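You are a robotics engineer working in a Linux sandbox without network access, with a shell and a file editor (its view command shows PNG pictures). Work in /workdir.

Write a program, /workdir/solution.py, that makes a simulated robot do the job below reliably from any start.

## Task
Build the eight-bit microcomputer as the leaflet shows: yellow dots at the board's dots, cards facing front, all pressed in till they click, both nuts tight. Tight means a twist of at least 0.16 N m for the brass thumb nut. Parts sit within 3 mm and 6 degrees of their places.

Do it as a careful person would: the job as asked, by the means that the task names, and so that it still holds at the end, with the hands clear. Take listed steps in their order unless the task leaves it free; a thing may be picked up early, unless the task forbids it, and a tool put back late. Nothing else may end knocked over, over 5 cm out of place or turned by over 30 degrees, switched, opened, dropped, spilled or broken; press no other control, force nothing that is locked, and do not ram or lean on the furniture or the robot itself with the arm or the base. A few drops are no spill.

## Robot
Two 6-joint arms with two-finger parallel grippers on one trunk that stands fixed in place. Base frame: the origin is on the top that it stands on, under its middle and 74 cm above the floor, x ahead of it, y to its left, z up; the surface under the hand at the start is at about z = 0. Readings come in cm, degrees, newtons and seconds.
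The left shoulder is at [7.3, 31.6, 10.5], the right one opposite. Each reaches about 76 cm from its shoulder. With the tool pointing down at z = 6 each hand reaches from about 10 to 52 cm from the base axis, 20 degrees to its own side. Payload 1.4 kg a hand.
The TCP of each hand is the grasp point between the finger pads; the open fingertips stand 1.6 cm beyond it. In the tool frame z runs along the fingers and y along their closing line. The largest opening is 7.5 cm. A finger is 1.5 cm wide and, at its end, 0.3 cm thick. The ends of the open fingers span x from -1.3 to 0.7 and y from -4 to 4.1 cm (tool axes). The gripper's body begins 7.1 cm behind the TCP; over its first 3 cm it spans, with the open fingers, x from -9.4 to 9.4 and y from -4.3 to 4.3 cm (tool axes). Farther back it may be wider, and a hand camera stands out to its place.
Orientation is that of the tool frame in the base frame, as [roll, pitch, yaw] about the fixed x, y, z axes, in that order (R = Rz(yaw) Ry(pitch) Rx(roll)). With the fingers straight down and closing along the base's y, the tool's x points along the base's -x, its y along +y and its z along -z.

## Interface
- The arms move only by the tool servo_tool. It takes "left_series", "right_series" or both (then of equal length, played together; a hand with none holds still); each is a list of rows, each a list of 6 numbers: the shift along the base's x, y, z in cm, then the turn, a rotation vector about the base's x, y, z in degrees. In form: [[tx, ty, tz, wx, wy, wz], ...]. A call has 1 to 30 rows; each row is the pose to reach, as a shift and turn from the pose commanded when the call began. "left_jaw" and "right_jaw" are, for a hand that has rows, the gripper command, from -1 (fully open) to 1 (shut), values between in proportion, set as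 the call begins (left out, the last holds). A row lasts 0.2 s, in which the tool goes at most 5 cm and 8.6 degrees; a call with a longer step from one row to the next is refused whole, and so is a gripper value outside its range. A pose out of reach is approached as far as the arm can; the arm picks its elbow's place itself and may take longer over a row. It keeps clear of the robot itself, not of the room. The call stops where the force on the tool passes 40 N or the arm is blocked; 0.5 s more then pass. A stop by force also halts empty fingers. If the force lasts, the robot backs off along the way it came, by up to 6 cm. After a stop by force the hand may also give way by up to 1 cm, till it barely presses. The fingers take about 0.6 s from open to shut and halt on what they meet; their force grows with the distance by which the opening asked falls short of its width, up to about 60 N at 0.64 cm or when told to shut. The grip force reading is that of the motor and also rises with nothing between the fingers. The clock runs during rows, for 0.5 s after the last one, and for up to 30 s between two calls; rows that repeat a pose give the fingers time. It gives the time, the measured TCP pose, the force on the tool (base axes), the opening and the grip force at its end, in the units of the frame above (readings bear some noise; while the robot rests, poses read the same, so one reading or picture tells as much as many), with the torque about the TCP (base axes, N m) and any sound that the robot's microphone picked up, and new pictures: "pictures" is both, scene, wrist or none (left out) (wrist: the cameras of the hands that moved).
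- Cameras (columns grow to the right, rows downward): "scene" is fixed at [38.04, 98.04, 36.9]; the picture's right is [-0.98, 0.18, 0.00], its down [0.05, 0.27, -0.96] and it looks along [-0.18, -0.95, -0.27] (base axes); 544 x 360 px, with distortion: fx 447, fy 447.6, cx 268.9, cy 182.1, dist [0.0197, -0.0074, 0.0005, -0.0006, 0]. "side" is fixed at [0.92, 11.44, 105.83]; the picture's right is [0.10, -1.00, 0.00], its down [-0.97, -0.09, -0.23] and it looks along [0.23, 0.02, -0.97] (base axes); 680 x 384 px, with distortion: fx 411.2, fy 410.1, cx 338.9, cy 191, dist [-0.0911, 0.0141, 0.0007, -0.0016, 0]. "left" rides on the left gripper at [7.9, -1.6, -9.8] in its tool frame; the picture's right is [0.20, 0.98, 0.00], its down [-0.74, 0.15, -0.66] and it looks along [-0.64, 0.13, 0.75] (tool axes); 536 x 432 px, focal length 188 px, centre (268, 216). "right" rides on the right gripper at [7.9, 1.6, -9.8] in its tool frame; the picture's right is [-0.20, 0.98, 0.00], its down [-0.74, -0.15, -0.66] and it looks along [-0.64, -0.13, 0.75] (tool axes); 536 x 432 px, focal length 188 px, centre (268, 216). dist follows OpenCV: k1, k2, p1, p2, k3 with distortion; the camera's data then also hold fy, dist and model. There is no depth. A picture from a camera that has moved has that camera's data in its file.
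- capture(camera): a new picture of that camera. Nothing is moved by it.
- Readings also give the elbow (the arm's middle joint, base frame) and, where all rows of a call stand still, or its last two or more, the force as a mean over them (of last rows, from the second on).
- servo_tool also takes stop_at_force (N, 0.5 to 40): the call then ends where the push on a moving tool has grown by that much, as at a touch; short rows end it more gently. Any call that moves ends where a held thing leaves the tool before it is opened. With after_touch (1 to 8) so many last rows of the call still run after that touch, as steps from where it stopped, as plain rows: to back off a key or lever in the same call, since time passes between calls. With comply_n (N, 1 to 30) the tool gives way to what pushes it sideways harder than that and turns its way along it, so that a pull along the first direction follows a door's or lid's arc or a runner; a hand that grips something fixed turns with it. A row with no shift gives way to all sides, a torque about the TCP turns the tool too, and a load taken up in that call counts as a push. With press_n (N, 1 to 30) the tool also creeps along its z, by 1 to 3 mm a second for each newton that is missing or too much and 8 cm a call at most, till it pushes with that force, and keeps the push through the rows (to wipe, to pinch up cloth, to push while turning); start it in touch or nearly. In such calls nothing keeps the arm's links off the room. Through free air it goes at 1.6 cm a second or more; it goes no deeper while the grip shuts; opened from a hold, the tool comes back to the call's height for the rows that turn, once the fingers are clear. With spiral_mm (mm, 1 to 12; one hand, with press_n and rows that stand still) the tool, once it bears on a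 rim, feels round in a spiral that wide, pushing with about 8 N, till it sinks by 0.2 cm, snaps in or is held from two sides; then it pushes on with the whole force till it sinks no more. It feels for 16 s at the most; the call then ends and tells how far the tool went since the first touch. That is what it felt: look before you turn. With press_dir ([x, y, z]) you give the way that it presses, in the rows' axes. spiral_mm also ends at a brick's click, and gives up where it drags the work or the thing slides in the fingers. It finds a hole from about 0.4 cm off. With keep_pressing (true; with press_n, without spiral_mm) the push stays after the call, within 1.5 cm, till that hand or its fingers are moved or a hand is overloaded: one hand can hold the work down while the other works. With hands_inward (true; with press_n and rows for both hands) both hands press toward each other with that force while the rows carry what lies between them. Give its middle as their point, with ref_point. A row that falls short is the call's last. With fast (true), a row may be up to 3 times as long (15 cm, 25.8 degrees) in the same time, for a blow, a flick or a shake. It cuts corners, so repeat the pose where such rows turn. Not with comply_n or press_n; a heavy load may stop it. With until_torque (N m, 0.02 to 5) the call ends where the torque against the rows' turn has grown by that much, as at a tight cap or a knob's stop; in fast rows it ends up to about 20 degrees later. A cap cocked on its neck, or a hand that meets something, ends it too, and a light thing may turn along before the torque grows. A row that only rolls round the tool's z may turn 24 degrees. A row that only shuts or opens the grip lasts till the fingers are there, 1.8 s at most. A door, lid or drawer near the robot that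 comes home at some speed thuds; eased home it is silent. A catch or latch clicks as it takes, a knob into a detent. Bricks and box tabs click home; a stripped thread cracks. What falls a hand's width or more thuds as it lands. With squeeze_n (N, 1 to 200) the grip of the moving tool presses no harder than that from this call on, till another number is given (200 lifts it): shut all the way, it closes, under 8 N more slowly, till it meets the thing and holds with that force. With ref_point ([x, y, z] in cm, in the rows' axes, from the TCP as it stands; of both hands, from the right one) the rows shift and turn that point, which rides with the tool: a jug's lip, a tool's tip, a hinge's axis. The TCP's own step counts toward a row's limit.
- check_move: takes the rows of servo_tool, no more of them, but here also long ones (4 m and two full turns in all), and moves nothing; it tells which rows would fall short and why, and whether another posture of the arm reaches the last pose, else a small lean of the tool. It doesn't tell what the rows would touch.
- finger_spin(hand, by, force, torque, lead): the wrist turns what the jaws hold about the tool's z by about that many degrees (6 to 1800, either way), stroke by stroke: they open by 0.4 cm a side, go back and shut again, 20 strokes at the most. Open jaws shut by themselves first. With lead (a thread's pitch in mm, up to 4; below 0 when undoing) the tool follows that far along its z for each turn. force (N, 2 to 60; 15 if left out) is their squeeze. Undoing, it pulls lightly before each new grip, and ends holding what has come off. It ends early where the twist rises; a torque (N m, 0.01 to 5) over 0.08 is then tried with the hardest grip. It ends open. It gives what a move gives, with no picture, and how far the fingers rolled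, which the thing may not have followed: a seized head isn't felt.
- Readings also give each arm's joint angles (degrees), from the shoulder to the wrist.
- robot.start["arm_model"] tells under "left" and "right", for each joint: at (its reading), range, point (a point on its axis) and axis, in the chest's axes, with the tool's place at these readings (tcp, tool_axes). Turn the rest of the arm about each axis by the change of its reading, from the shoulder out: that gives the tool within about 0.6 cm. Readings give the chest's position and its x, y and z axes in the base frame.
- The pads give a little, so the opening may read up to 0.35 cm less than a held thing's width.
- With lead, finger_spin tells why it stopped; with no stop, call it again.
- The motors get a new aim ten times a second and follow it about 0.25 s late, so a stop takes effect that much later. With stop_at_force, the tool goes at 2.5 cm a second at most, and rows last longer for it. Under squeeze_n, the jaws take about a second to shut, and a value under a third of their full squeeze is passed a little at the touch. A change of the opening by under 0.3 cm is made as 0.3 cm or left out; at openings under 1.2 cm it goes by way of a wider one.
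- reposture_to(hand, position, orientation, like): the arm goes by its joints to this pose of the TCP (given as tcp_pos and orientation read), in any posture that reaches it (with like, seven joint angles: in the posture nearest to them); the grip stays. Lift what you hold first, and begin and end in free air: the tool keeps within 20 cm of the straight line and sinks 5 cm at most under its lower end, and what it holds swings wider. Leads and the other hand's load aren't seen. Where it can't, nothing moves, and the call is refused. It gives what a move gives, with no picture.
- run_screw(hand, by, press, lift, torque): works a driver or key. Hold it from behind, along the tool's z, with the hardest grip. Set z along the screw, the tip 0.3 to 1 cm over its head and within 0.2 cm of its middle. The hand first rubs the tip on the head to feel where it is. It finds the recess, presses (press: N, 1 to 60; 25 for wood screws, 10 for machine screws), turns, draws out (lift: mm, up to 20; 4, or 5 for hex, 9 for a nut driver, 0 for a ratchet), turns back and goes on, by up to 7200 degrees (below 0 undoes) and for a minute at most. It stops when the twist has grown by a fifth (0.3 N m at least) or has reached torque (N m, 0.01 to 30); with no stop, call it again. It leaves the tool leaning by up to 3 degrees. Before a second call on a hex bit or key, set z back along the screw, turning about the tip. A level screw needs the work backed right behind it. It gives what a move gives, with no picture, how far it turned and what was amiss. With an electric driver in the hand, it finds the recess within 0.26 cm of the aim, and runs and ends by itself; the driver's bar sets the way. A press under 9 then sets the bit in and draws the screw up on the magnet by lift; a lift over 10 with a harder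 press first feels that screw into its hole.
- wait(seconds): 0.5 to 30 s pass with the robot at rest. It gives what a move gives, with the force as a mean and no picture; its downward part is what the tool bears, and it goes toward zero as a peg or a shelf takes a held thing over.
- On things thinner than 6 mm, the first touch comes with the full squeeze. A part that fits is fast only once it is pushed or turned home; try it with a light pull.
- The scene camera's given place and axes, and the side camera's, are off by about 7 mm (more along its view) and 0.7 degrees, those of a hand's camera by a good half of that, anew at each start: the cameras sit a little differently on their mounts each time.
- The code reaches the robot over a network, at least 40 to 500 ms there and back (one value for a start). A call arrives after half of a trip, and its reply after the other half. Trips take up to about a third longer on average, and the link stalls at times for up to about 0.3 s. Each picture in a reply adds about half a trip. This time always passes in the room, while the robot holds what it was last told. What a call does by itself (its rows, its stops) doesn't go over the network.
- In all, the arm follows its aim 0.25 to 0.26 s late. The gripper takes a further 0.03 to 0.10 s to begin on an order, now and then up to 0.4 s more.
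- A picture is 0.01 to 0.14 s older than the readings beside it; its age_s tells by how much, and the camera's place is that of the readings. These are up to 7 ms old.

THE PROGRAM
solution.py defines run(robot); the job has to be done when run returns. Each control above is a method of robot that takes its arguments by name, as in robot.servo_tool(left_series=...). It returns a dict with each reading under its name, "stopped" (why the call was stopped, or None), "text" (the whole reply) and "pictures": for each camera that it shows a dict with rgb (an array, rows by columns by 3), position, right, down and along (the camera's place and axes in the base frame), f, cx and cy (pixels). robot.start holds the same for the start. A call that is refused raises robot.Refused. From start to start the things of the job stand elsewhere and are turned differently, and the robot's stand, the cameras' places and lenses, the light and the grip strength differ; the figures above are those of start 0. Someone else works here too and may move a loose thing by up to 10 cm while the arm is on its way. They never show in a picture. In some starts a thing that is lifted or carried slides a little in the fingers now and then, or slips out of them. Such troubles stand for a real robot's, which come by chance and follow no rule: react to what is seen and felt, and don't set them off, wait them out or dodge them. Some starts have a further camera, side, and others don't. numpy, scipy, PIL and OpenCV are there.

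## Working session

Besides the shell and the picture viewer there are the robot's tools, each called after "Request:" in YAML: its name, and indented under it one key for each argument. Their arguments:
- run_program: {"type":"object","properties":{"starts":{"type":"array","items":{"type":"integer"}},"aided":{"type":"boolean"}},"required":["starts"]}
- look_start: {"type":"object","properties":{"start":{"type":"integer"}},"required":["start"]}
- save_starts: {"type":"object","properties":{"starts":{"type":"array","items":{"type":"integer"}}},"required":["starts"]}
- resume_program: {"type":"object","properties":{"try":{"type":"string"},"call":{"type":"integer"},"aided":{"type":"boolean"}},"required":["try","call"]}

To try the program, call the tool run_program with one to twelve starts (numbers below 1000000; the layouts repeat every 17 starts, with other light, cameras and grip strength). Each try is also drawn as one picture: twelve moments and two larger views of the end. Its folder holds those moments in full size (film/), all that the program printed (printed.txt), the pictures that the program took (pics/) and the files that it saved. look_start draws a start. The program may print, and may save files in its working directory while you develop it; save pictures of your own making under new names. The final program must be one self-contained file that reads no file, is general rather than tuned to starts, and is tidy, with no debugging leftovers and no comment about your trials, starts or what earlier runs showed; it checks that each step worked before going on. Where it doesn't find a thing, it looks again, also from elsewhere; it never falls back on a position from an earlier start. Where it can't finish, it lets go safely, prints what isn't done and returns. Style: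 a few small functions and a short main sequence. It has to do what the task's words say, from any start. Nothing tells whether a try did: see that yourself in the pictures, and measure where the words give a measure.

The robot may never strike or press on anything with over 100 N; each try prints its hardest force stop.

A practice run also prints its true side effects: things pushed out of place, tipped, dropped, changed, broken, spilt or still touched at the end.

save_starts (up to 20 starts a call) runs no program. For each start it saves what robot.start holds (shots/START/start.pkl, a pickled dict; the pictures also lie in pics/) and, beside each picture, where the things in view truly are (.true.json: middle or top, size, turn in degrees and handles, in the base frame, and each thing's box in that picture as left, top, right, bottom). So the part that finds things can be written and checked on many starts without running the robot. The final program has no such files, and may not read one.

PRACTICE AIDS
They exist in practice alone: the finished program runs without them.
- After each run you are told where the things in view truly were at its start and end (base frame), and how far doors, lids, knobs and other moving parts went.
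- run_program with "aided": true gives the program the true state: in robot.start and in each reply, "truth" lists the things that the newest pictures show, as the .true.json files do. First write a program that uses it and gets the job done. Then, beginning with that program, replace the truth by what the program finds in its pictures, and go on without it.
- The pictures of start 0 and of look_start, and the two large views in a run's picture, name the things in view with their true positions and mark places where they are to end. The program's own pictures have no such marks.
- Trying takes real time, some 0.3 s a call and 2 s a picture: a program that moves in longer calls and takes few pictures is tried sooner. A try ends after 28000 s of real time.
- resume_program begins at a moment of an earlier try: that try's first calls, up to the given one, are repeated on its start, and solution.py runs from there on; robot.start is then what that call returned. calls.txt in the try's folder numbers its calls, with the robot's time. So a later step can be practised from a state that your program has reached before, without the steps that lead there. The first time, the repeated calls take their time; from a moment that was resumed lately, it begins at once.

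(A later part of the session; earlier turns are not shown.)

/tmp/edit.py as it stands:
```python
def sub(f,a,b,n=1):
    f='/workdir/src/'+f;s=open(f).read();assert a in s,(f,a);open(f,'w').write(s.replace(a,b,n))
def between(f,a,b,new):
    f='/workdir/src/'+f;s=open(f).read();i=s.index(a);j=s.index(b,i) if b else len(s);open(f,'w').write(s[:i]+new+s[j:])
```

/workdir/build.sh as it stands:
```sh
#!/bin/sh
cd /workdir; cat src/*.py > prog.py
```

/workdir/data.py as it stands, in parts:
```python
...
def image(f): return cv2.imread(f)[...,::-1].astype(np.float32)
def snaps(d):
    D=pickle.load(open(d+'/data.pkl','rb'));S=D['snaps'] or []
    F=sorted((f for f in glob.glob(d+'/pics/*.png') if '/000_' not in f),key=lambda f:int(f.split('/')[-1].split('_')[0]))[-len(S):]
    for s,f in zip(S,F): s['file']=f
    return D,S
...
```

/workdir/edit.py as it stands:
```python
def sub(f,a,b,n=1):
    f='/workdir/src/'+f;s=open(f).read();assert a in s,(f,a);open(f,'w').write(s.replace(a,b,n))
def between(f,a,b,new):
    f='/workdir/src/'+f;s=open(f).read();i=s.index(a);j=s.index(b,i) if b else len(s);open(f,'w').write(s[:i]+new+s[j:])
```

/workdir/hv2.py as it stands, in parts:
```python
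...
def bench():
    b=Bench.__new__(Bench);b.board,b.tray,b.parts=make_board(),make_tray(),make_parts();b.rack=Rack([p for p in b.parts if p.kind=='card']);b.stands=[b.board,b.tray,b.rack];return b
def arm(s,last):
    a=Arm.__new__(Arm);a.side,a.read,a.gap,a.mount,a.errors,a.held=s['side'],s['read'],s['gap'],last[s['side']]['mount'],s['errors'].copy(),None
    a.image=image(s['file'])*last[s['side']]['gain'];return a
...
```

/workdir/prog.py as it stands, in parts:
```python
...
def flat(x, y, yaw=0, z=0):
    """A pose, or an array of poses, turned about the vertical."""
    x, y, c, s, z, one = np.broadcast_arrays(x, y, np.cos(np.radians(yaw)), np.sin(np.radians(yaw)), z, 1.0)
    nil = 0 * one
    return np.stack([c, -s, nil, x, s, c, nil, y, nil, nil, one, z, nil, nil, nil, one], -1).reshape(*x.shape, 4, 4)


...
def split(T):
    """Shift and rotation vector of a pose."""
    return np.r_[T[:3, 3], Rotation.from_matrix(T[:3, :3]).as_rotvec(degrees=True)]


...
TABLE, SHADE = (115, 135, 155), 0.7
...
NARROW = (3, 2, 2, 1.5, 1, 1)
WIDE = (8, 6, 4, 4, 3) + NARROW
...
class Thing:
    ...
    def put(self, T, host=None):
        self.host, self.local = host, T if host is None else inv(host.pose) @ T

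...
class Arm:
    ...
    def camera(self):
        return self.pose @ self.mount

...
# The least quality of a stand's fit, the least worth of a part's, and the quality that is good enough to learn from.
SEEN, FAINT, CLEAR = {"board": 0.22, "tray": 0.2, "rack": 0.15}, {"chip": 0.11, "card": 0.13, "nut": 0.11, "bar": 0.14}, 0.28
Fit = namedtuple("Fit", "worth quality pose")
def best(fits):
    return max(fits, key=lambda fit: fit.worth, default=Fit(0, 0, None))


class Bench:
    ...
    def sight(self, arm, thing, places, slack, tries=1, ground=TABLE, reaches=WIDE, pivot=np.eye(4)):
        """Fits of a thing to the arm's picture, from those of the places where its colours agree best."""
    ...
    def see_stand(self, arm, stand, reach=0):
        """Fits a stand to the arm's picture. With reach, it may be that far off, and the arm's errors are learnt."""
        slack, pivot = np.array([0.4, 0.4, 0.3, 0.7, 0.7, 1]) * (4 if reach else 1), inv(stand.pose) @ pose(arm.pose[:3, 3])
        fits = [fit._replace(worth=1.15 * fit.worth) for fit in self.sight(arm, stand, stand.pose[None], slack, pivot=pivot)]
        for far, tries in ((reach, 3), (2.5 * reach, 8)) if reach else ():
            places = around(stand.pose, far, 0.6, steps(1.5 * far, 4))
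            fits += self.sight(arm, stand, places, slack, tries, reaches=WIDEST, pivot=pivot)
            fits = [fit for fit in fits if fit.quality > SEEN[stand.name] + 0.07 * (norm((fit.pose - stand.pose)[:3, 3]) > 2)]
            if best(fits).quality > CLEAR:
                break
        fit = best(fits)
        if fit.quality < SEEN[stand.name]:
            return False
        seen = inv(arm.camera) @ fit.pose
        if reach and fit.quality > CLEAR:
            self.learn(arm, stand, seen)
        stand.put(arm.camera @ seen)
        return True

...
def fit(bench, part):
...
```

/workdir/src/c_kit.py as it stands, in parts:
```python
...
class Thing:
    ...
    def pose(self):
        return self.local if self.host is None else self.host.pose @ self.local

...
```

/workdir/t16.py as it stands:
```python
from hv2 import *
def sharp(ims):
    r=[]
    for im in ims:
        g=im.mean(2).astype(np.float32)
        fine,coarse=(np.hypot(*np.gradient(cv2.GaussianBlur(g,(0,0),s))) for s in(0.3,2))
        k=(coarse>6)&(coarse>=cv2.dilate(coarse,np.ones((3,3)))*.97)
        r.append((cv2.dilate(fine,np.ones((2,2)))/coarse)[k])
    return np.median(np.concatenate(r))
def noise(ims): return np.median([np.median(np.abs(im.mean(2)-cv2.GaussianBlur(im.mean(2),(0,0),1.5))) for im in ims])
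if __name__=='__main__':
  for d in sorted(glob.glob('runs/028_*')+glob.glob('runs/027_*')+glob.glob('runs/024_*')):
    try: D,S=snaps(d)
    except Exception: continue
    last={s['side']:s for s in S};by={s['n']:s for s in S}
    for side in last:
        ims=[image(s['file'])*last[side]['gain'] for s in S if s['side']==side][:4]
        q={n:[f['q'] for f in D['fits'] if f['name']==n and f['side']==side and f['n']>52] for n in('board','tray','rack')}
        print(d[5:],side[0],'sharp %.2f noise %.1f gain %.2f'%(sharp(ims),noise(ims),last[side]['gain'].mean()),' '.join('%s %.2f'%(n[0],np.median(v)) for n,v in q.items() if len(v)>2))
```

```bash
cd /workdir && sed -i "s/+glob.glob('runs\/024_\*')//" t16.py && python t16.py 2>&1 | sort -k4 -n
```

```text
027_start56 r sharp 2.22 noise 0.9 gain 1.00 b 0.47
028_start84 l sharp 2.31 noise 0.9 gain 0.88 b 0.35 r 0.28
028_start74 l sharp 2.37 noise 1.4 gain 1.17 b 0.44 t 0.35 r 0.26
028_start71 r sharp 2.39 noise 1.4 gain 1.05 b 0.44 t 0.30
028_start71 l sharp 2.43 noise 0.8 gain 0.96 b 0.46
028_start70 l sharp 2.48 noise 2.0 gain 0.98 b 0.50 t 0.36
028_start75 r sharp 2.62 noise 1.7 gain 1.08 
027_start56 l sharp 2.79 noise 1.0 gain 1.07 b 0.53 r 0.38
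028_start82 l sharp 2.84 noise 0.9 gain 0.92 b 0.45 r 0.47
028_start74 r sharp 2.99 noise 1.5 gain 1.02 t 0.46
028_start73 l sharp 3.00 noise 1.9 gain 0.95 b 0.42 t 0.40 r 0.39
028_start73 r sharp 3.09 noise 0.9 gain 1.12 b 0.54 t 0.51
028_start84 r sharp 3.09 noise 2.0 gain 0.96 b 0.50 t 0.37
028_start68 r sharp 3.10 noise 0.8 gain 0.98 b 0.53 t 0.41
028_start75 l sharp 3.10 noise 1.3 gain 1.07 b 0.47 t 0.40
028_start70 r sharp 3.25 noise 1.8 gain 1.01 
027_start58 r sharp 3.31 noise 1.0 gain 1.19 t 0.41
028_start82 r sharp 3.65 noise 1.6 gain 0.97 b 0.56 t 0.42
028_start80 r sharp 3.79 noise 1.9 gain 1.02 b 0.53 t 0.43
027_start58 l sharp 3.83 noise 1.0 gain 0.98 b 0.43 t 0.38 r 0.40
028_start80 l sharp 3.85 noise 1.5 gain 0.85 
028_start68 l sharp 3.96 noise 0.7 gain 0.93 b 0.46 t 0.39 r 0.46
```

```bash
cd /workdir && cat > t17.py <<'EOF'
# effect of sharpening on the quality of true and false fits
import sys
from hv2 import *
from t16 import sharp
b=bench();P={t.name:t for t in b.parts+b.stands};rng=np.random.default_rng(0)
def un(im,a,s): return np.clip(im+a*(im-cv2.GaussianBlur(im,(0,0),s)),0,255)
for run,side in [x.split(':') for x in sys.argv[1:]]:
    D,S=snaps('runs/'+run);last={s['side']:s for s in S};by={s['n']:s for s in S}
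    ims=[image(s['file'])*last[side]['gain'] for s in S if s['side']==side][:4]
    for a_,s_ in((0,1),(1,1),(2,1),(.5,2),(1,2)):
        out={}
        for name,kind in(('board','stand'),('tray','stand'),('rack','stand'),(None,'part'),(None,'held')):
            F=[f for f in D['fits'] if f['side']==side and f['kind']==kind and (name in(None,f['name'])) and f['n']>50 and f['q']>.2 and 'card' not in f['name']]
            for f in F[::max(1,len(F)//8)]:
                s=by[f['n']];a=arm(s,last);a.image=un(a.image,a_,s_);t=P[f['name']]
                for p in P.values(): p.host=p.local=None
                t.put(a.camera@f['T'])
                for n,T in f['on'].items(): P[n].host,P[n].local=t,T
                if s['held'] and kind!='held': a.held=P[s['held'][0]];a.held.host,a.held.local=a,s['held'][1]
                sl=(.4,.4,.3,.7,.7,1) if kind=='stand' else (.5,.5,.003,.1,.1,4);g=TABLE if kind=='stand' else None
                good=best(b.sight(a,t,t.pose[None],sl,1,g,WIDE if kind=='stand' else NARROW))
                bad=best(b.sight(a,t,(t.pose@flat(2.6,-3.3,9))[None],sl,1,g,WIDE if kind=='stand' else NARROW))
                out.setdefault(name or kind,[]).append((good.quality,bad.quality,good.worth))
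        print(run[-2:],side[0],a_,s_,'sharp %.2f'%sharp([un(i,a_,s_) for i in ims]),' '.join('%s %.2f/%.2f(w%.2f)'%(k,*np.mean(v,0)) for k,v in out.items()),flush=True)
EOF
export OMP_NUM_THREADS=1; (python t17.py 028_start84:left 028_start71:right > /tmp/a.txt 2>&1 & python t17.py 028_start74:left 028_start68:left > /tmp/b.txt 2>&1; wait); cat /tmp/a.txt /tmp/b.txt
```

```text
84 l 0 1 sharp 2.31 board 0.34/0.03(w0.19) rack 0.28/0.03(w0.20) part 0.43/0.03(w0.23) held 0.40/0.12(w0.22)
84 l 1 1 sharp 2.75 board 0.36/0.04(w0.20) rack 0.31/0.03(w0.20) part 0.44/0.04(w0.22) held 0.43/0.13(w0.21)
84 l 2 1 sharp 3.12 board 0.36/0.06(w0.20) rack 0.33/0.04(w0.21) part 0.45/0.06(w0.27) held 0.45/0.16(w0.20)
84 l 0.5 2 sharp 2.62 board 0.36/0.04(w0.20) rack 0.31/0.03(w0.20) part 0.43/0.05(w0.22) held 0.43/0.14(w0.21)
84 l 1 2 sharp 2.87 board 0.36/0.05(w0.20) rack 0.32/0.03(w0.20) part 0.44/0.07(w0.26) held 0.44/0.17(w0.18)
71 r 0 1 sharp 2.39 board 0.45/0.03(w0.32) tray 0.34/0.03(w0.28) part 0.39/0.02(w0.26)
71 r 1 1 sharp 2.87 board 0.46/0.04(w0.32) tray 0.37/0.04(w0.29) part 0.41/0.03(w0.27)
71 r 2 1 sharp 3.26 board 0.47/0.06(w0.31) tray 0.38/0.05(w0.29) part 0.42/0.03(w0.24)
71 r 0.5 2 sharp 2.72 board 0.47/0.04(w0.32) tray 0.37/0.04(w0.29) part 0.41/0.03(w0.26)
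71 r 1 2 sharp 2.97 board 0.48/0.05(w0.30) tray 0.38/0.05(w0.30) part 0.42/0.03(w0.23)
74 l 0 1 sharp 2.37 board 0.44/0.04(w0.25) tray 0.29/0.02(w0.29) rack 0.27/0.02(w0.23) part 0.37/0.02(w0.27) held 0.37/0.11(w0.21)
74 l 1 1 sharp 2.84 board 0.46/0.06(w0.26) tray 0.29/0.02(w0.29) rack 0.29/0.02(w0.23) part 0.39/0.03(w0.29) held 0.40/0.14(w0.22)
74 l 2 1 sharp 3.22 board 0.46/0.07(w0.25) tray 0.30/0.02(w0.29) rack 0.31/0.03(w0.22) part 0.40/0.04(w0.28) held 0.42/0.14(w0.20)
74 l 0.5 2 sharp 2.70 board 0.45/0.06(w0.26) tray 0.30/0.02(w0.29) rack 0.30/0.02(w0.23) part 0.39/0.03(w0.28) held 0.39/0.14(w0.21)
74 l 1 2 sharp 2.95 board 0.46/0.06(w0.25) tray 0.30/0.02(w0.29) rack 0.31/0.02(w0.22) part 0.40/0.04(w0.25) held 0.41/0.15(w0.19)
68 l 0 1 sharp 3.96 board 0.44/0.07(w0.24) tray 0.35/0.03(w0.32) rack 0.46/0.03(w0.22) part 0.45/0.04(w0.30) held 0.48/0.13(w0.23)
68 l 1 1 sharp 5.27 board 0.45/0.09(w0.23) tray 0.37/0.04(w0.33) rack 0.48/0.05(w0.22) part 0.45/0.05(w0.23) held 0.48/0.16(w0.20)
68 l 2 1 sharp 6.03 board 0.46/0.10(w0.22) tray 0.38/0.05(w0.33) rack 0.49/0.06(w0.21) part 0.45/0.06(w0.20) held 0.48/0.17(w0.18)
68 l 0.5 2 sharp 4.65 board 0.45/0.08(w0.23) tray 0.36/0.04(w0.32) rack 0.48/0.04(w0.22) part 0.45/0.05(w0.24) held 0.48/0.15(w0.20)
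68 l 1 2 sharp 5.03 board 0.46/0.09(w0.22) tray 0.37/0.04(w0.32) rack 0.48/0.05(w0.21) part 0.45/0.06(w0.20) held 0.48/0.16(w0.18)
```

```bash
cd /workdir && python - <<'EOF'
from edit import *
sub('e_bench.py','"tray": 0.2, "rack": 0.15}','"tray": 0.17, "rack": 0.15}')
sub('e_bench.py','SEEN[stand.name] + 0.07 *','SEEN[stand.name] + 0.08 *')
sub('e_bench.py','''        fit = best(fits)
        if fit.worth > FAINT''','''        fit = best(fit for fit in fits if fit.quality > 0.13)
        if fit.worth > FAINT''')
EOF
./build.sh && python -c "import dev" && cp prog.py prog_029.py
```

```text
(no output)
```

Request:
run_program:
  starts: [86,88,89,91,92,93,94,95,96,97,98,100]
  aided: true

```text
start 86: the program ran to its end; ended at 202 s after 58 calls; force stops 0; side effects: none; picture: runs/029_start86/film.png
truly, at the start (base frame, cm): green main board middle [28.7, 2.4, 4.9], turned -93.0 degrees; hold-down bar middle [49.0, 20.5, 0.5], turned -5.0 degrees; white processor chip middle [42.6, -18.8, 0.8], turned -90.0 degrees; black memory chip middle [33.0, -25.5, 0.8], turned -90.0 degrees; black memory chip middle [37.8, -18.4, 0.8], turned -90.0 degrees; grey window chip middle [28.2, -18.3, 0.8], turned -90.0 degrees; purple timer chip middle [37.8, -25.6, 0.8], turned -90.0 degrees; silver clock module middle [42.6, -26.2, 0.9], turned -90.0 degrees; blue relay middle [28.2, -25.5, 1.3], turned -90.0 degrees; red circuit card middle [27.6, 37.0, 3.9], turned -102.0 degrees; blue circuit card middle [35.8, 35.2, 3.9], turned -102.0 degrees; white circuit card middle [31.7, 36.1, 3.9], turned -102.0 degrees; black circuit card middle [23.4, 37.9, 3.9], turned -102.0 degrees; brass thumb nut middle [47.4, -25.4, 1.1], turned -90.0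 degrees; brass thumb nut middle [47.4, -18.2, 1.1], turned -90.0 degrees; red banana plug middle [43.0, -36.7, 2.4], turned 180.0 degrees
truly, at the end (base frame, cm): green main board middle [28.7, 2.4, 4.9], turned -93.0 degrees; hold-down bar middle [49.0, 20.5, 0.5], turned -5.0 degrees; white processor chip middle [42.6, -18.8, 0.8], turned -90.0 degrees; black memory chip middle [33.0, -25.5, 0.8], turned -90.0 degrees; black memory chip middle [37.8, -18.4, 0.8], turned -90.0 degrees; grey window chip middle [28.2, -18.3, 0.8], turned -90.0 degrees; purple timer chip middle [37.8, -25.6, 0.8], turned -90.0 degrees; silver clock module middle [42.6, -26.2, 0.9], turned -90.0 degrees; blue relay middle [28.2, -25.5, 1.3], turned -90.0 degrees; red circuit card middle [27.6, 37.0, 3.9], turned -102.0 degrees; yellow circuit card middle [19.3, 38.8, 3.9], turned -102.0 degrees; blue circuit card middle [35.8, 35.2, 3.9], turned -102.0 degrees; white circuit card middle [31.7, 36.1, 3.9], turned -102.0 degrees; black circuit card middle [23.4, 37.9, 3.9], turned -102.0 degrees; brass thumb nut middle [47.4, -25.4, 1.1], turned -90.0 degrees; brass thumb nut middle [47.4, -18.2, 1.1], turned -90.0 degrees
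Stopped: the relay is not to be seen. Not fitted: processor, first memory chip, second memory chip, window chip, timer, clock, relay, red card, yellow card, blue card, white card, black card, bar, back nut, front nut.

start 88: the program ran to its end; ended at 3578 s after 1605 calls; force stops 0; side effects: none; picture: runs/029_start88/film.png
truly, at the start (base frame, cm): green main board middle [35.2, 3.7, 4.9], turned -10.0 degrees; hold-down bar middle [28.9, 24.8, 0.5], turned -94.0 degrees; white processor chip middle [40.5, -17.7, 0.8], turned -95.0 degrees; black memory chip middle [30.3, -23.6, 0.8], turned -95.0 degrees; black memory chip middle [35.7, -16.8, 0.8], turned -95.0 degrees; grey window chip middle [26.2, -16.0, 0.8], turned -95.0 degrees; purple timer chip middle [35.1, -24.0, 0.8], turned -95.0 degrees; silver clock module middle [39.8, -25.0, 0.9], turned -95.0 degrees; blue relay middle [25.5, -23.2, 1.3], turned -95.0 degrees; red circuit card middle [27.0, 36.4, 3.9], turned -82.0 degrees; yellow circuit card middle [18.7, 35.2, 3.9], turned -82.0 degrees; blue circuit card middle [35.3, 37.5, 3.9], turned -82.0 degrees; white circuit card middle [31.2, 36.9, 3.9], turned -82.0 degrees; black circuit card middle [22.8, 35.8, 3.9], turned -82.0 degrees; brass thumb nut middle [44.7, -24.7, 1.1], turned -95.0 degrees; brass thumb nut middle [45.3, -17.5, 1.1], turned -95.0 degrees
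truly, at the end (base frame, cm): green main board middle [35.2, 3.7, 4.9], turned -10.0 degrees; hold-down bar middle [29.2, 4.8, 8.5], turned 170.0 degrees; white processor chip middle [42.0, 8.9, 1.9], turned -10.0 degrees; black memory chip middle [44.3, 4.4, 1.9], turned -10.0 degrees; black memory chip middle [38.5, 5.4, 1.9], turned -10.0 degrees; grey window chip middle [37.9, 1.5, 1.9], turned -10.0 degrees; purple timer chip middle [43.6, 0.5, 1.9], turned -10.0 degrees; silver clock module middle [37.2, -2.7, 1.9], turned -10.0 degrees; blue relay middle [42.9, -3.7, 2.4], turned -10.0 degrees; red circuit card middle [30.0, 9.9, 4.9], turned -10.0 degrees; yellow circuit card middle [29.6, 7.3, 4.9], turned -10.0 degrees; blue circuit card middle [29.1, 4.8, 4.9], turned -10.0 degrees; white circuit card middle [28.7, 2.2, 4.9], turned -10.0 degrees; black circuit card middle [28.3, -0.4, 4.9], turned -10.0 degrees; brass thumb nut middle [30.5, 12.9, 10.0], turned 62.0 degrees; brass thumb nut middle [45.3, -17.5, 1.1], turned -95.0 degrees
Stopped: the board is not to be seen. Not fitted: back nut, front nut.

start 89: the program ran to its end; ended at 3316 s after 1442 calls; force stops 0; side effects: none; picture: runs/029_start89/film.png
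truly, at the start (base frame, cm): green main board middle [29.9, 17.7, 4.9], turned -83.0 degrees; hold-down bar middle [46.4, 16.1, 0.5], turned -11.0 degrees; white processor chip middle [36.3, -8.7, 0.8], turned -88.0 degrees; black memory chip middle [26.9, -15.8, 0.8], turned -88.0 degrees; black memory chip middle [31.5, -8.5, 0.8], turned -88.0 degrees; grey window chip middle [21.9, -8.8, 0.8], turned -88.0 degrees; purple timer chip middle [31.7, -15.7, 0.8], turned -88.0 degrees; silver clock module middle [36.5, -16.1, 0.9], turned -88.0 degrees; blue relay middle [22.1, -16.0, 1.3], turned -88.0 degrees; red circuit card middle [41.2, 44.2, 3.9], turned -82.0 degrees; yellow circuit card middle [32.9, 42.9, 3.9], turned -82.0 degrees; blue circuit card middle [49.5, 45.4, 3.9], turned -82.0 degrees; white circuit card middle [45.4, 44.8, 3.9], turned -82.0 degrees; black circuit card middle [37.1, 43.5, 3.9], turned -82.0 degrees; brass thumb nut middle [41.3, -15.1, 1.1], turned -88.0 degrees; brass thumb nut middle [41.0, -7.9, 1.1], turned -88.0 degrees
truly, at the end (base frame, cm): green main board middle [29.9, 17.8, 4.9], turned -83.0 degrees; hold-down bar middle [29.2, 24.0, 8.5], turned -83.0 degrees; white processor chip middle [36.8, 12.8, 1.9], turned -83.0 degrees; black memory chip middle [33.2, 9.4, 1.9], turned -83.0 degrees; black memory chip middle [32.5, 15.1, 1.9], turned -82.0 degrees; grey window chip middle [28.5, 14.6, 1.9], turned -82.0 degrees; purple timer chip middle [29.2, 8.9, 1.9], turned -83.0 degrees; silver clock module middle [24.3, 14.1, 1.9], turned -83.0 degrees; blue relay middle [25.1, 8.3, 2.4], turned -82.0 degrees; red circuit card middle [34.3, 24.6, 4.9], turned -82.0 degrees; yellow circuit card middle [31.7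, 24.3, 4.9], turned -82.0 degrees; blue circuit card middle [29.1, 24.0, 4.9], turned -83.0 degrees; white circuit card middle [26.6, 23.6, 4.9], turned -82.0 degrees; black circuit card middle [24.0, 23.3, 4.9], turned -83.0 degrees; brass thumb nut middle [21.0, 22.9, 9.7], turned 122.0 degrees; brass thumb nut middle [37.3, 25.0, 9.7], turned -71.0 degrees

start 91: the program ran to its end; ended at 1184 s after 598 calls; force stops 0; side effects: none; picture: runs/029_start91/film.png
truly, at the start (base frame, cm): green main board middle [25.3, 15.7, 4.9], turned 180.0 degrees; hold-down bar middle [28.9, 53.0, 0.5], turned -81.0 degrees; white processor chip middle [32.7, -6.7, 0.8], turned -77.0 degrees; black memory chip middle [24.9, -15.5, 0.8], turned -77.0 degrees; black memory chip middle [27.9, -7.4, 0.8], turned -77.0 degrees; grey window chip middle [18.6, -9.5, 0.8], turned -77.0 degrees; purple timer chip middle [29.5, -14.4, 0.8], turned -77.0 degrees; silver clock module middle [34.3, -13.9, 0.9], turned -77.0 degrees; blue relay middle [20.2, -16.5, 1.3], turned -77.0 degrees; red circuit card middle [35.3, 39.0, 3.9], turned -110.0 degrees; yellow circuit card middle [27.4, 41.9, 3.9], turned -110.0 degrees; blue circuit card middle [43.2, 36.1, 3.9], turned -110.0 degrees; white circuit card middle [39.3, 37.5, 3.9], turned -110.0 degrees; black circuit card middle [31.4, 40.4, 3.9], turned -110.0 degrees; brass thumb nut middle [38.9, -12.1, 1.1], turned -77.0 degrees; brass thumb nut middle [37.3, -5.1, 1.1], turned -77.0 degrees
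truly, at the end (base frame, cm): green main board middle [25.2, 15.7, 4.9], turned 180.0 degrees; hold-down bar middle [28.9, 53.0, 0.5], turned -81.0 degrees; white processor chip middle [19.4, 9.6, 1.9], turned 179.0 degrees; black memory chip middle [16.4, 13.6, 1.9], turned 180.0 degrees; black memory chip middle [22.2, 13.6, 1.9], turned 180.0 degrees; grey window chip middle [22.3, 17.5, 1.9], turned -179.0 degrees; purple timer chip middle [16.4, 17.6, 1.9], turned 179.0 degrees; silver clock module middle [22.3, 21.8, 1.9], turned 180.0 degrees; blue relay middle [20.1, -16.3, 1.4], turned -43.0 degrees; red circuit card middle [35.3, 39.0, 3.9], turned -110.0 degrees; yellow circuit card middle [27.4, 41.9, 3.9], turned -110.0 degrees; blue circuit card middle [43.2, 36.1, 3.9], turned -110.0 degrees; white circuit card middle [39.3, 37.5, 3.9], turned -110.0 degrees; black circuit card middle [31.4, 40.4, 3.9], turned -110.0 degrees; brass thumb nut middle [38.8, -12.1, 1.1], turned -77.0 degrees; brass thumb nut middle [37.2, -5.1, 1.1], turned -77.0 degrees
Stopped: the relay is not to be seen. Not fitted: relay, red card, yellow card, blue card, white card, black card, bar, back nut, front nut.

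start 92: the program ran to its end; ended at 1913 s after 965 calls; force stops 0; side effects: none; picture: runs/029_start92/film.png
truly, at the start (base frame, cm): green main board middle [31.0, 21.5, 4.9], turned 14.0 degrees; hold-down bar middle [38.1, 38.9, 0.5], turned -76.0 degrees; white processor chip middle [29.0, -0.2, 0.8], turned -89.0 degrees; black memory chip middle [19.6, -7.3, 0.8], turned -89.0 degrees; black memory chip middle [24.2, 0.0, 0.8], turned -89.0 degrees; grey window chip middle [14.6, -0.2, 0.8], turned -89.0 degrees; purple timer chip middle [24.4, -7.1, 0.8], turned -89.0 degrees; silver clock module middle [29.2, -7.6, 0.9], turned -89.0 degrees; blue relay middle [14.8, -7.4, 1.3], turned -89.0 degrees; red circuit card middle [19.8, 54.3, 3.9], turned -78.0 degrees; yellow circuit card middle [11.6, 52.6, 3.9], turned -78.0 degrees; blue circuit card middle [28.1, 56.0, 3.9], turned -78.0 degrees; white circuit card middle [24.0, 55.2, 3.9], turned -78.0 degrees; black circuit card middle [15.7, 53.4, 3.9], turned -78.0 degrees; brass thumb nut middle [33.9, -6.7, 1.1], turned -89.0 degrees; brass thumb nut middle [33.8, 0.5, 1.1], turned -89.0 degrees
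truly, at the end (base frame, cm): green main board middle [31.1, 21.5, 4.9], turned 14.0 degrees; hold-down bar middle [38.1, 38.9, 0.5], turned -76.0 degrees; white processor chip middle [35.1, 29.0, 1.9], turned 14.0 degrees; black memory chip middle [33.4, 24.4, 1.9], turned 14.0 degrees; black memory chip middle [39.0, 25.8, 1.9], turned 14.0 degrees; grey window chip middle [34.4, 20.5, 1.9], turned 14.0 degrees; purple timer chip middle [40.0, 22.0, 1.9], turned 14.0 degrees; silver clock module middle [35.4, 16.5, 1.9], turned 13.0 degrees; blue relay middle [41.1, 17.9, 2.4], turned 14.0 degrees; red circuit card middle [19.1, 53.8, 2.0], turned -78.0 degrees; yellow circuit card middle [11.6, 52.6, 3.9], turned -78.0 degrees; blue circuit card middle [28.0, 56.0, 3.9], turned -78.0 degrees; white circuit card middle [23.9, 55.2, 3.9], turned -78.0 degrees; black circuit card middle [15.7, 53.4, 3.9], turned -78.0 degrees; brass thumb nut middle [34.0, -6.7, 1.1], turned -89.0 degrees; brass thumb nut middle [33.8, 0.5, 1.1], turned -89.0 degrees
Stopped: the left arm fell short. Not fitted: red card, yellow card, blue card, white card, black card, bar, back nut, front nut.

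start 93: the program ran to its end; ended at 2578 s after 1260 calls; force stops 0; side effects: none; picture: runs/029_start93/film.png
truly, at the start (base frame, cm): green main board middle [29.2, 12.5, 4.9], turned -90.0 degrees; hold-down bar middle [47.0, 33.0, 0.5], turned 0.0 degrees; white processor chip middle [37.8, -14.9, 0.8], turned -90.0 degrees; black memory chip middle [28.1, -21.7, 0.8], turned -90.0 degrees; black memory chip middle [33.0, -14.5, 0.8], turned -90.0 degrees; grey window chip middle [23.4, -14.4, 0.8], turned -90.0 degrees; purple timer chip middle [32.9, -21.7, 0.8], turned -90.0 degrees; silver clock module middle [37.7, -22.3, 0.9], turned -90.0 degrees; blue relay middle [23.3, -21.6, 1.3], turned -90.0 degrees; red circuit card middle [30.9, 38.3, 3.9], turned -61.0 degrees; yellow circuit card middle [23.6, 34.2, 3.9], turned -61.0 degrees; blue circuit card middle [38.3, 42.3, 3.9], turned -61.0 degrees; white circuit card middle [34.6, 40.3, 3.9], turned -61.0 degrees; black circuit card middle [27.2, 36.2, 3.9], turned -61.0 degrees; brass thumb nut middle [42.5, -21.5, 1.1], turned -90.0 degrees; brass thumb nut middle [42.6, -14.3, 1.1], turned -90.0 degrees
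truly, at the end (base frame, cm): green main board middle [29.3, 12.5, 4.9], turned -90.0 degrees; hold-down bar middle [29.2, 18.7, 8.5], turned -90.0 degrees; white processor chip middle [35.5, 6.7, 1.9], turned -90.0 degrees; black memory chip middle [31.5, 9.5, 1.9], turned -90.0 degrees; black memory chip middle [31.5, 3.7, 1.9], turned -90.0 degrees; grey window chip middle [27.5, 9.5, 1.9], turned -90.0 degrees; purple timer chip middle [27.5, 3.7, 1.9], turned -90.0 degrees; silver clock module middle [23.3, 9.5, 1.9], turned -90.0 degrees; blue relay middle [23.3, 3.7, 2.4], turned -90.0 degrees; red circuit card middle [34.5, 18.7, 4.9], turned -90.0 degrees; yellow circuit card middle [31.9, 18.7, 4.9], turned -90.0 degrees; blue circuit card middle [29.2, 18.7, 4.9], turned -90.0 degrees; white circuit card middle [26.7, 18.7, 4.9], turned -90.0 degrees; black circuit card middle [24.1, 18.7, 4.9], turned -90.0 degrees; brass thumb nut middle [21.1, 18.7, 9.7], turned -143.0 degrees; brass thumb nut middle [37.5, 18.7, 9.7], turned 128.0 degrees

start 94: the program ran to its end; ended at 2782 s after 1371 calls; force stops 0; side effects: none; picture: runs/029_start94/film.png
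truly, at the start (base frame, cm): green main board middle [32.3, -4.1, 4.9], turned -89.0 degrees; hold-down bar middle [13.2, 6.5, 0.5], turned -19.0 degrees; white processor chip middle [37.5, -28.9, 0.8], turned -83.0 degrees; black memory chip middle [28.7, -36.8, 0.8], turned -83.0 degrees; black memory chip middle [32.6, -29.1, 0.8], turned -83.0 degrees; grey window chip middle [23.1, -30.2, 0.8], turned -83.0 degrees; purple timer chip middle [33.5, -36.2, 0.8], turned -83.0 degrees; silver clock module middle [38.3, -36.2, 0.9], turned -83.0 degrees; blue relay middle [24.0, -37.3, 1.3], turned -83.0 degrees; red circuit card middle [33.1, 23.9, 3.9], turned -74.0 degrees; yellow circuit card middle [25.0, 21.6, 3.9], turned -74.0 degrees; blue circuit card middle [41.2, 26.2, 3.9], turned -74.0 degrees; white circuit card middle [37.1, 25.1, 3.9], turned -74.0 degrees; black circuit card middle [29.0, 22.8, 3.9], turned -74.0 degrees; brass thumb nut middle [43.0, -34.9, 1.1], turned -83.0 degrees; brass thumb nut middle [42.2, -27.7, 1.1], turned -83.0 degrees
truly, at the end (base frame, cm): green main board middle [32.4, -4.1, 4.9], turned -89.0 degrees; hold-down bar middle [32.2, 2.1, 8.5], turned 91.0 degrees; white processor chip middle [38.7, -9.8, 1.9], turned -89.0 degrees; black memory chip middle [34.6, -7.1, 1.9], turned -89.0 degrees; black memory chip middle [34.8, -12.9, 1.9], turned -89.0 degrees; grey window chip middle [30.6, -7.2, 1.9], turned -89.0 degrees; purple timer chip middle [30.8, -13.0, 1.9], turned -89.0 degrees; silver clock module middle [26.4, -7.3, 1.9], turned -89.0 degrees; blue relay middle [26.6, -13.1, 2.4], turned -89.0 degrees; red circuit card middle [37.4, 2.2, 4.9], turned -89.0 degrees; yellow circuit card middle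 [34.8, 2.1, 4.9], turned -89.0 degrees; blue circuit card middle [32.2, 2.0, 4.9], turned -89.0 degrees; white circuit card middle [29.6, 2.0, 4.9], turned -89.0 degrees; black circuit card middle [27.0, 1.9, 4.9], turned -89.0 degrees; brass thumb nut middle [40.4, 2.2, 9.7], turned 7.0 degrees; brass thumb nut middle [24.0, 1.9, 9.7], turned -63.0 degrees

start 95: the program ran to its end; ended at 3221 s after 1516 calls; force stops 0; side effects: none; picture: runs/029_start95/film.png
truly, at the start (base frame, cm): green main board middle [34.4, 15.1, 4.9], turned -87.0 degrees; hold-down bar middle [33.2, 32.3, 0.5], turned -89.0 degrees; white processor chip middle [35.4, -9.3, 0.8], turned -86.0 degrees; black memory chip middle [26.3, -16.8, 0.8], turned -86.0 degrees; black memory chip middle [30.5, -9.3, 0.8], turned -86.0 degrees; grey window chip middle [21.0, -10.0, 0.8], turned -86.0 degrees; purple timer chip middle [31.1, -16.5, 0.8], turned -86.0 degrees; silver clock module middle [35.9, -16.7, 0.9], turned -86.0 degrees; blue relay middle [21.5, -17.2, 1.3], turned -86.0 degrees; red circuit card middle [19.9, 44.7, 3.9], turned -75.0 degrees; yellow circuit card middle [11.8, 42.5, 3.9], turned -75.0 degrees; blue circuit card middle [28.0, 46.9, 3.9], turned -75.0 degrees; white circuit card middle [23.9, 45.8, 3.9], turned -75.0 degrees; black circuit card middle [15.8, 43.6, 3.9], turned -75.0 degrees; brass thumb nut middle [40.6, -15.6, 1.1], turned -86.0 degrees; brass thumb nut middle [40.1, -8.4, 1.1], turned -86.0 degrees
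truly, at the end (base frame, cm): green main board middle [34.4, 15.1, 4.9], turned -87.0 degrees; hold-down bar middle [34.1, 21.3, 8.5], turned -87.0 degrees; white processor chip middle [40.9, 9.6, 1.9], turned -87.0 degrees; black memory chip middle [36.8, 12.2, 1.9], turned -87.0 degrees; black memory chip middle [37.1, 6.4, 1.9], turned -87.0 degrees; grey window chip middle [32.8, 12.0, 1.9], turned -87.0 degrees; purple timer chip middle [33.1, 6.2, 1.9], turned -87.0 degrees; silver clock module middle [28.6, 11.7, 1.9], turned -87.0 degrees; blue relay middle [28.9, 5.9, 2.4], turned -87.0 degrees; red circuit card middle [39.2, 21.5, 4.9], turned -87.0 degrees; yellow circuit card middle [36.6, 21.4, 4.9], turned -87.0 degrees; blue circuit card middle [34.0, 21.2, 4.9], turned -87.0 degrees; white circuit card middle [31.4, 21.2, 4.9], turned -87.0 degrees; black circuit card middle [28.8, 21.0, 4.9], turned -86.0 degrees; brass thumb nut middle [25.9, 20.8, 9.7], turned -63.0 degrees; brass thumb nut middle [42.2, 21.7, 9.7], turned 52.0 degrees

start 96: the program ran to its end; ended at 229 s after 68 calls; force stops 0; side effects: none; picture: runs/029_start96/film.png
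truly, at the start (base frame, cm): green main board middle [34.0, 25.0, 4.9], turned -153.0 degrees; hold-down bar middle [24.6, 45.0, 0.5], turned -95.0 degrees; white processor chip middle [31.2, 2.4, 0.8], turned -88.0 degrees; black memory chip middle [21.8, -4.8, 0.8], turned -88.0 degrees; black memory chip middle [26.3, 2.6, 0.8], turned -88.0 degrees; grey window chip middle [16.8, 2.2, 0.8], turned -88.0 degrees; purple timer chip middle [26.6, -4.6, 0.8], turned -88.0 degrees; silver clock module middle [31.5, -5.0, 0.9], turned -88.0 degrees; blue relay middle [17.1, -5.0, 1.3], turned -88.0 degrees; red circuit card middle [31.2, 56.6, 3.9], turned -76.0 degrees; yellow circuit card middle [23.0, 54.5, 3.9], turned -76.0 degrees; blue circuit card middle [39.3, 58.7, 3.9], turned -76.0 degrees; white circuit card middle [35.2, 57.6, 3.9], turned -76.0 degrees; black circuit card middle [27.1, 55.5, 3.9], turned -76.0 degrees; brass thumb nut middle [36.2, -4.0, 1.1], turned -88.0 degrees; brass thumb nut middle [35.9, 3.2, 1.1], turned -88.0 degrees
truly, at the end (base frame, cm): green main board middle [34.0, 25.0, 4.9], turned -153.0 degrees; hold-down bar middle [24.6, 45.0, 0.5], turned -95.0 degrees; white processor chip middle [31.2, 2.4, 0.8], turned -88.0 degrees; black memory chip middle [21.8, -4.8, 0.8], turned -88.0 degrees; black memory chip middle [26.3, 2.6, 0.8], turned -88.0 degrees; grey window chip middle [16.8, 2.2, 0.8], turned -88.0 degrees; purple timer chip middle [26.6, -4.6, 0.8], turned -88.0 degrees; silver clock module middle [31.5, -5.0, 0.9], turned -88.0 degrees; blue relay middle [17.1, -5.0, 1.3], turned -88.0 degrees; red circuit card middle [31.2, 56.6, 3.9], turned -76.0 degrees; yellow circuit card middle [23.0, 54.5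, 3.9], turned -76.0 degrees; blue circuit card middle [39.3, 58.7, 3.9], turned -76.0 degrees; black circuit card middle [27.1, 55.5, 3.9], turned -76.0 degrees; brass thumb nut middle [36.2, -4.0, 1.1], turned -88.0 degrees; brass thumb nut middle [35.9, 3.2, 1.1], turned -88.0 degrees; slotted card holder middle [31.2, 56.6, 0.8], turned -76.0 degrees
Stopped: the processor is not to be seen. Not fitted: processor, first memory chip, second memory chip, window chip, timer, clock, relay, red card, yellow card, blue card, white card, black card, bar, back nut, front nut.

start 97: the program ran to its end; ended at 1993 s after 1080 calls; force stops 1, the hardest at 44 N; side effects: none; picture: runs/029_start97/film.png
truly, at the start (base frame, cm): green main board middle [37.3, -5.2, 4.9], turned -79.0 degrees; hold-down bar middle [15.6, 21.1, 0.5], turned -177.0 degrees; white processor chip middle [33.8, -30.8, 0.8], turned -93.0 degrees; black memory chip middle [23.9, -37.1, 0.8], turned -93.0 degrees; black memory chip middle [29.0, -30.2, 0.8], turned -93.0 degrees; grey window chip middle [19.4, -29.7, 0.8], turned -93.0 degrees; purple timer chip middle [28.7, -37.3, 0.8], turned -93.0 degrees; silver clock module middle [33.4, -38.2, 0.9], turned -93.0 degrees; blue relay middle [19.1, -36.9, 1.3], turned -93.0 degrees; red circuit card middle [41.9, 25.0, 3.9], turned -75.0 degrees; yellow circuit card middle [33.8, 22.8, 3.9], turned -75.0 degrees; blue circuit card middle [50.0, 27.1, 3.9], turned -75.0 degrees; white circuit card middle [45.9, 26.0, 3.9], turned -75.0 degrees; black circuit card middle [37.8, 23.9, 3.9], turned -75.0 degrees; brass thumb nut middle [38.3, -37.6, 1.1], turned -93.0 degrees; brass thumb nut middle [38.6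, -30.4, 1.1], turned -93.0 degrees
truly, at the end (base frame, cm): green main board middle [37.3, -5.2, 4.9], turned -79.0 degrees; hold-down bar middle [15.5, 21.2, 0.5], turned -175.0 degrees; white processor chip middle [44.5, -9.7, 1.9], turned -79.0 degrees; black memory chip middle [40.1, -7.7, 1.9], turned -78.0 degrees; black memory chip middle [41.2, -13.4, 1.9], turned -78.0 degrees; grey window chip middle [36.2, -8.5, 1.9], turned -78.0 degrees; purple timer chip middle [37.3, -14.2, 1.9], turned -79.0 degrees; silver clock module middle [32.0, -9.3, 1.9], turned -79.0 degrees; blue relay middle [33.2, -15.0, 2.4], turned -78.0 degrees; red circuit card middle [41.2, 1.9, 4.9], turned -79.0 degrees; yellow circuit card middle [38.6, 1.4, 4.9], turned -78.0 degrees; blue circuit card middle [36.1, 0.9, 4.9], turned -79.0 degrees; white circuit card middle [33.5, 0.3, 4.9], turned -79.0 degrees; black circuit card middle [31.0, -0.2, 4.9], turned -79.0 degrees; brass thumb nut middle [38.2, -37.6, 1.1], turned -93.0 degrees; brass thumb nut middle [38.6, -30.4, 1.1], turned -93.0 degrees
Stopped: the bar is not where it should be. Not fitted: bar, back nut, front nut.

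start 98: the program ran to its end; ended at 2629 s after 1370 calls; force stops 0; side effects: none; picture: runs/029_start98/film.png
truly, at the start (base frame, cm): green main board middle [36.4, -6.9, 4.9], turned -88.0 degrees; hold-down bar middle [14.3, 10.1, 0.5], turned -73.0 degrees; white processor chip middle [36.4, -30.1, 0.8], turned -92.0 degrees; black memory chip middle [26.6, -36.5, 0.8], turned -92.0 degrees; black memory chip middle [31.7, -29.5, 0.8], turned -92.0 degrees; grey window chip middle [22.1, -29.2, 0.8], turned -92.0 degrees; purple timer chip middle [31.4, -36.7, 0.8], turned -92.0 degrees; silver clock module middle [36.1, -37.5, 0.9], turned -92.0 degrees; blue relay middle [21.8, -36.4, 1.3], turned -92.0 degrees; red circuit card middle [41.1, 26.3, 3.9], turned -73.0 degrees; yellow circuit card middle [33.1, 23.7, 3.9], turned -73.0 degrees; blue circuit card middle [49.1, 28.8, 3.9], turned -73.0 degrees; white circuit card middle [45.1, 27.5, 3.9], turned -73.0 degrees; black circuit card middle [37.1, 25.0, 3.9], turned -73.0 degrees; brass thumb nut middle [41.0, -36.9, 1.1], turned -92.0 degrees; brass thumb nut middle [41.3, -29.7, 1.1], turned -92.0 degrees
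truly, at the end (base frame, cm): green main board middle [36.5, -6.9, 4.9], turned -88.0 degrees; hold-down bar middle [36.2, -0.7, 8.5], turned -88.0 degrees; white processor chip middle [42.9, -12.5, 1.9], turned -88.0 degrees; black memory chip middle [38.8, -9.8, 1.9], turned -88.0 degrees; black memory chip middle [39.0, -15.6, 1.9], turned -87.0 degrees; grey window chip middle [34.8, -10.0, 1.9], turned -89.0 degrees; purple timer chip middle [35.0, -15.7, 1.9], turned -88.0 degrees; silver clock module middle [30.6, -10.1, 1.9], turned -88.0 degrees; blue relay middle [30.8, -15.9, 2.4], turned -89.0 degrees; red circuit card middle [41.5, -0.5, 4.9], turned -89.0 degrees; yellow circuit card middle [38.9, -0.6, 4.9], turned -88.0 degrees; blue circuit card middle [36.3, -0.7, 4.9], turned -88.0 degrees; white circuit card middle [33.7, -0.8, 4.9], turned -88.0 degrees; black circuit card middle [31.1, -0.9, 4.9], turned -88.0 degrees; brass thumb nut middle [44.5, -0.4, 9.7], turned 172.0 degrees; brass thumb nut middle [28.1, -1.0, 9.7], turned -69.0 degrees

start 100: the program ran to its end; ended at 463 s after 156 calls; force stops 0; side effects: none; picture: runs/029_start100/film.png
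truly, at the start (base frame, cm): green main board middle [29.6, 12.9, 4.9], turned -19.0 degrees; hold-down bar middle [31.0, 34.0, 0.5], turned -100.0 degrees; white processor chip middle [26.7, -10.1, 0.8], turned -96.0 degrees; black memory chip middle [16.5, -15.9, 0.8], turned -96.0 degrees; black memory chip middle [22.0, -9.2, 0.8], turned -96.0 degrees; grey window chip middle [12.4, -8.3, 0.8], turned -96.0 degrees; purple timer chip middle [21.3, -16.4, 0.8], turned -96.0 degrees; silver clock module middle [26.0, -17.4, 0.9], turned -96.0 degrees; blue relay middle [11.7, -15.5, 1.3], turned -96.0 degrees; red circuit card middle [28.4, 46.6, 3.9], turned -76.0 degrees; yellow circuit card middle [20.3, 44.6, 3.9], turned -76.0 degrees; blue circuit card middle [36.6, 48.6, 3.9], turned -76.0 degrees; white circuit card middle [32.5, 47.6, 3.9], turned -76.0 degrees; black circuit card middle [24.3, 45.6, 3.9], turned -76.0 degrees; brass thumb nut middle [30.8, -17.1, 1.1], turned -96.0 degrees; brass thumb nut middle [31.5, -9.9, 1.1], turned -96.0 degrees
truly, at the end (base frame, cm): green main board middle [29.6, 12.9, 4.9], turned -19.0 degrees; hold-down bar middle [31.0, 34.0, 0.5], turned -100.0 degrees; white processor chip middle [26.7, -10.1, 0.8], turned -96.0 degrees; black memory chip middle [16.5, -15.9, 0.8], turned -96.0 degrees; black memory chip middle [22.0, -9.2, 0.8], turned -96.0 degrees; grey window chip middle [12.4, -8.3, 0.8], turned -96.0 degrees; purple timer chip middle [21.3, -16.4, 0.8], turned -96.0 degrees; silver clock module middle [26.0, -17.4, 0.9], turned -96.0 degrees; blue relay middle [11.7, -15.5, 1.3], turned -96.0 degrees; red circuit card middle [28.4, 46.6, 3.9], turned -76.0 degrees; yellow circuit card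 middle [20.3, 44.6, 3.9], turned -76.0 degrees; blue circuit card middle [36.6, 48.6, 3.9], turned -76.0 degrees; white circuit card middle [32.5, 47.6, 3.9], turned -76.0 degrees; black circuit card middle [24.3, 45.6, 3.9], turned -76.0 degrees; brass thumb nut middle [30.8, -17.1, 1.1], turned -96.0 degrees; brass thumb nut middle [31.5, -9.9, 1.1], turned -96.0 degrees
Stopped: the processor is not where it should be. Not fitted: processor, first memory chip, second memory chip, window chip, timer, clock, relay, red card, yellow card, blue card, white card, black card, bar, back nut, front nut.
```

```bash
cd /workdir; for s in 86 88 89 91 92 93 94 95 96 97 98 100; do echo "== $s $(grep END runs/029_start$s/log.txt)"; grep -E "SETBACK" runs/029_start$s/log.txt | cut -c1-100 | head -5; done
```

```text
== 86 [58] END real 346 cpu 64
== 88 [1605] END real 2721 cpu 428
[319] SETBACK the timer is not where it should be
[918] SETBACK the left arm was stopped in row 7 (left hand): the held thing left the tool; the comma
[1029] SETBACK in recover the board is not to be seen
[1147] SETBACK in recover the board is not to be seen
[1259] SETBACK in recover the board is not to be seen
== 89 [1442] END real 2813 cpu 160
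[181] SETBACK the processor does not enter
[471] SETBACK the window chip did not click
== 91 [598] END real 1042 cpu 108
[483] SETBACK the relay is not where it should be
[505] SETBACK in recover the relay is not to be seen
[524] SETBACK in recover the relay is not to be seen
[542] SETBACK in recover the relay is not to be seen
[559] SETBACK in recover the relay is not to be seen
== 92 [965] END real 1911 cpu 125
[588] SETBACK the left arm fell short
[648] SETBACK the left arm fell short
[708] SETBACK the left arm fell short
[768] SETBACK the left arm fell short
[828] SETBACK the left arm fell short
== 93 [1260] END real 2373 cpu 141
[765] SETBACK the back nut is not where it should be
== 94 [1371] END real 2590 cpu 140
== 95 [1516] END real 2850 cpu 150
[601] SETBACK no arm can bring the yellow card to its place
== 96 [68] END real 372 cpu 61
== 97 [1080] END real 1729 cpu 132
[634] SETBACK the yellow card did not click
[683] SETBACK the fingers missed the yellow card
[732] SETBACK the fingers missed the yellow card
[890] SETBACK no arm can bring the bar to its place
[916] SETBACK the left arm was stopped in row 6 (left hand): the force on the tool passed its limit 
== 98 [1370] END real 2481 cpu 138
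[658] SETBACK the bar is not where it should be
== 100 [156] END real 478 cpu 69
[55] SETBACK the processor is not where it should be
[71] SETBACK the processor is not where it should be
[87] SETBACK the processor is not where it should be
[103] SETBACK the processor is not where it should be
[119] SETBACK the processor is not where it should be
```

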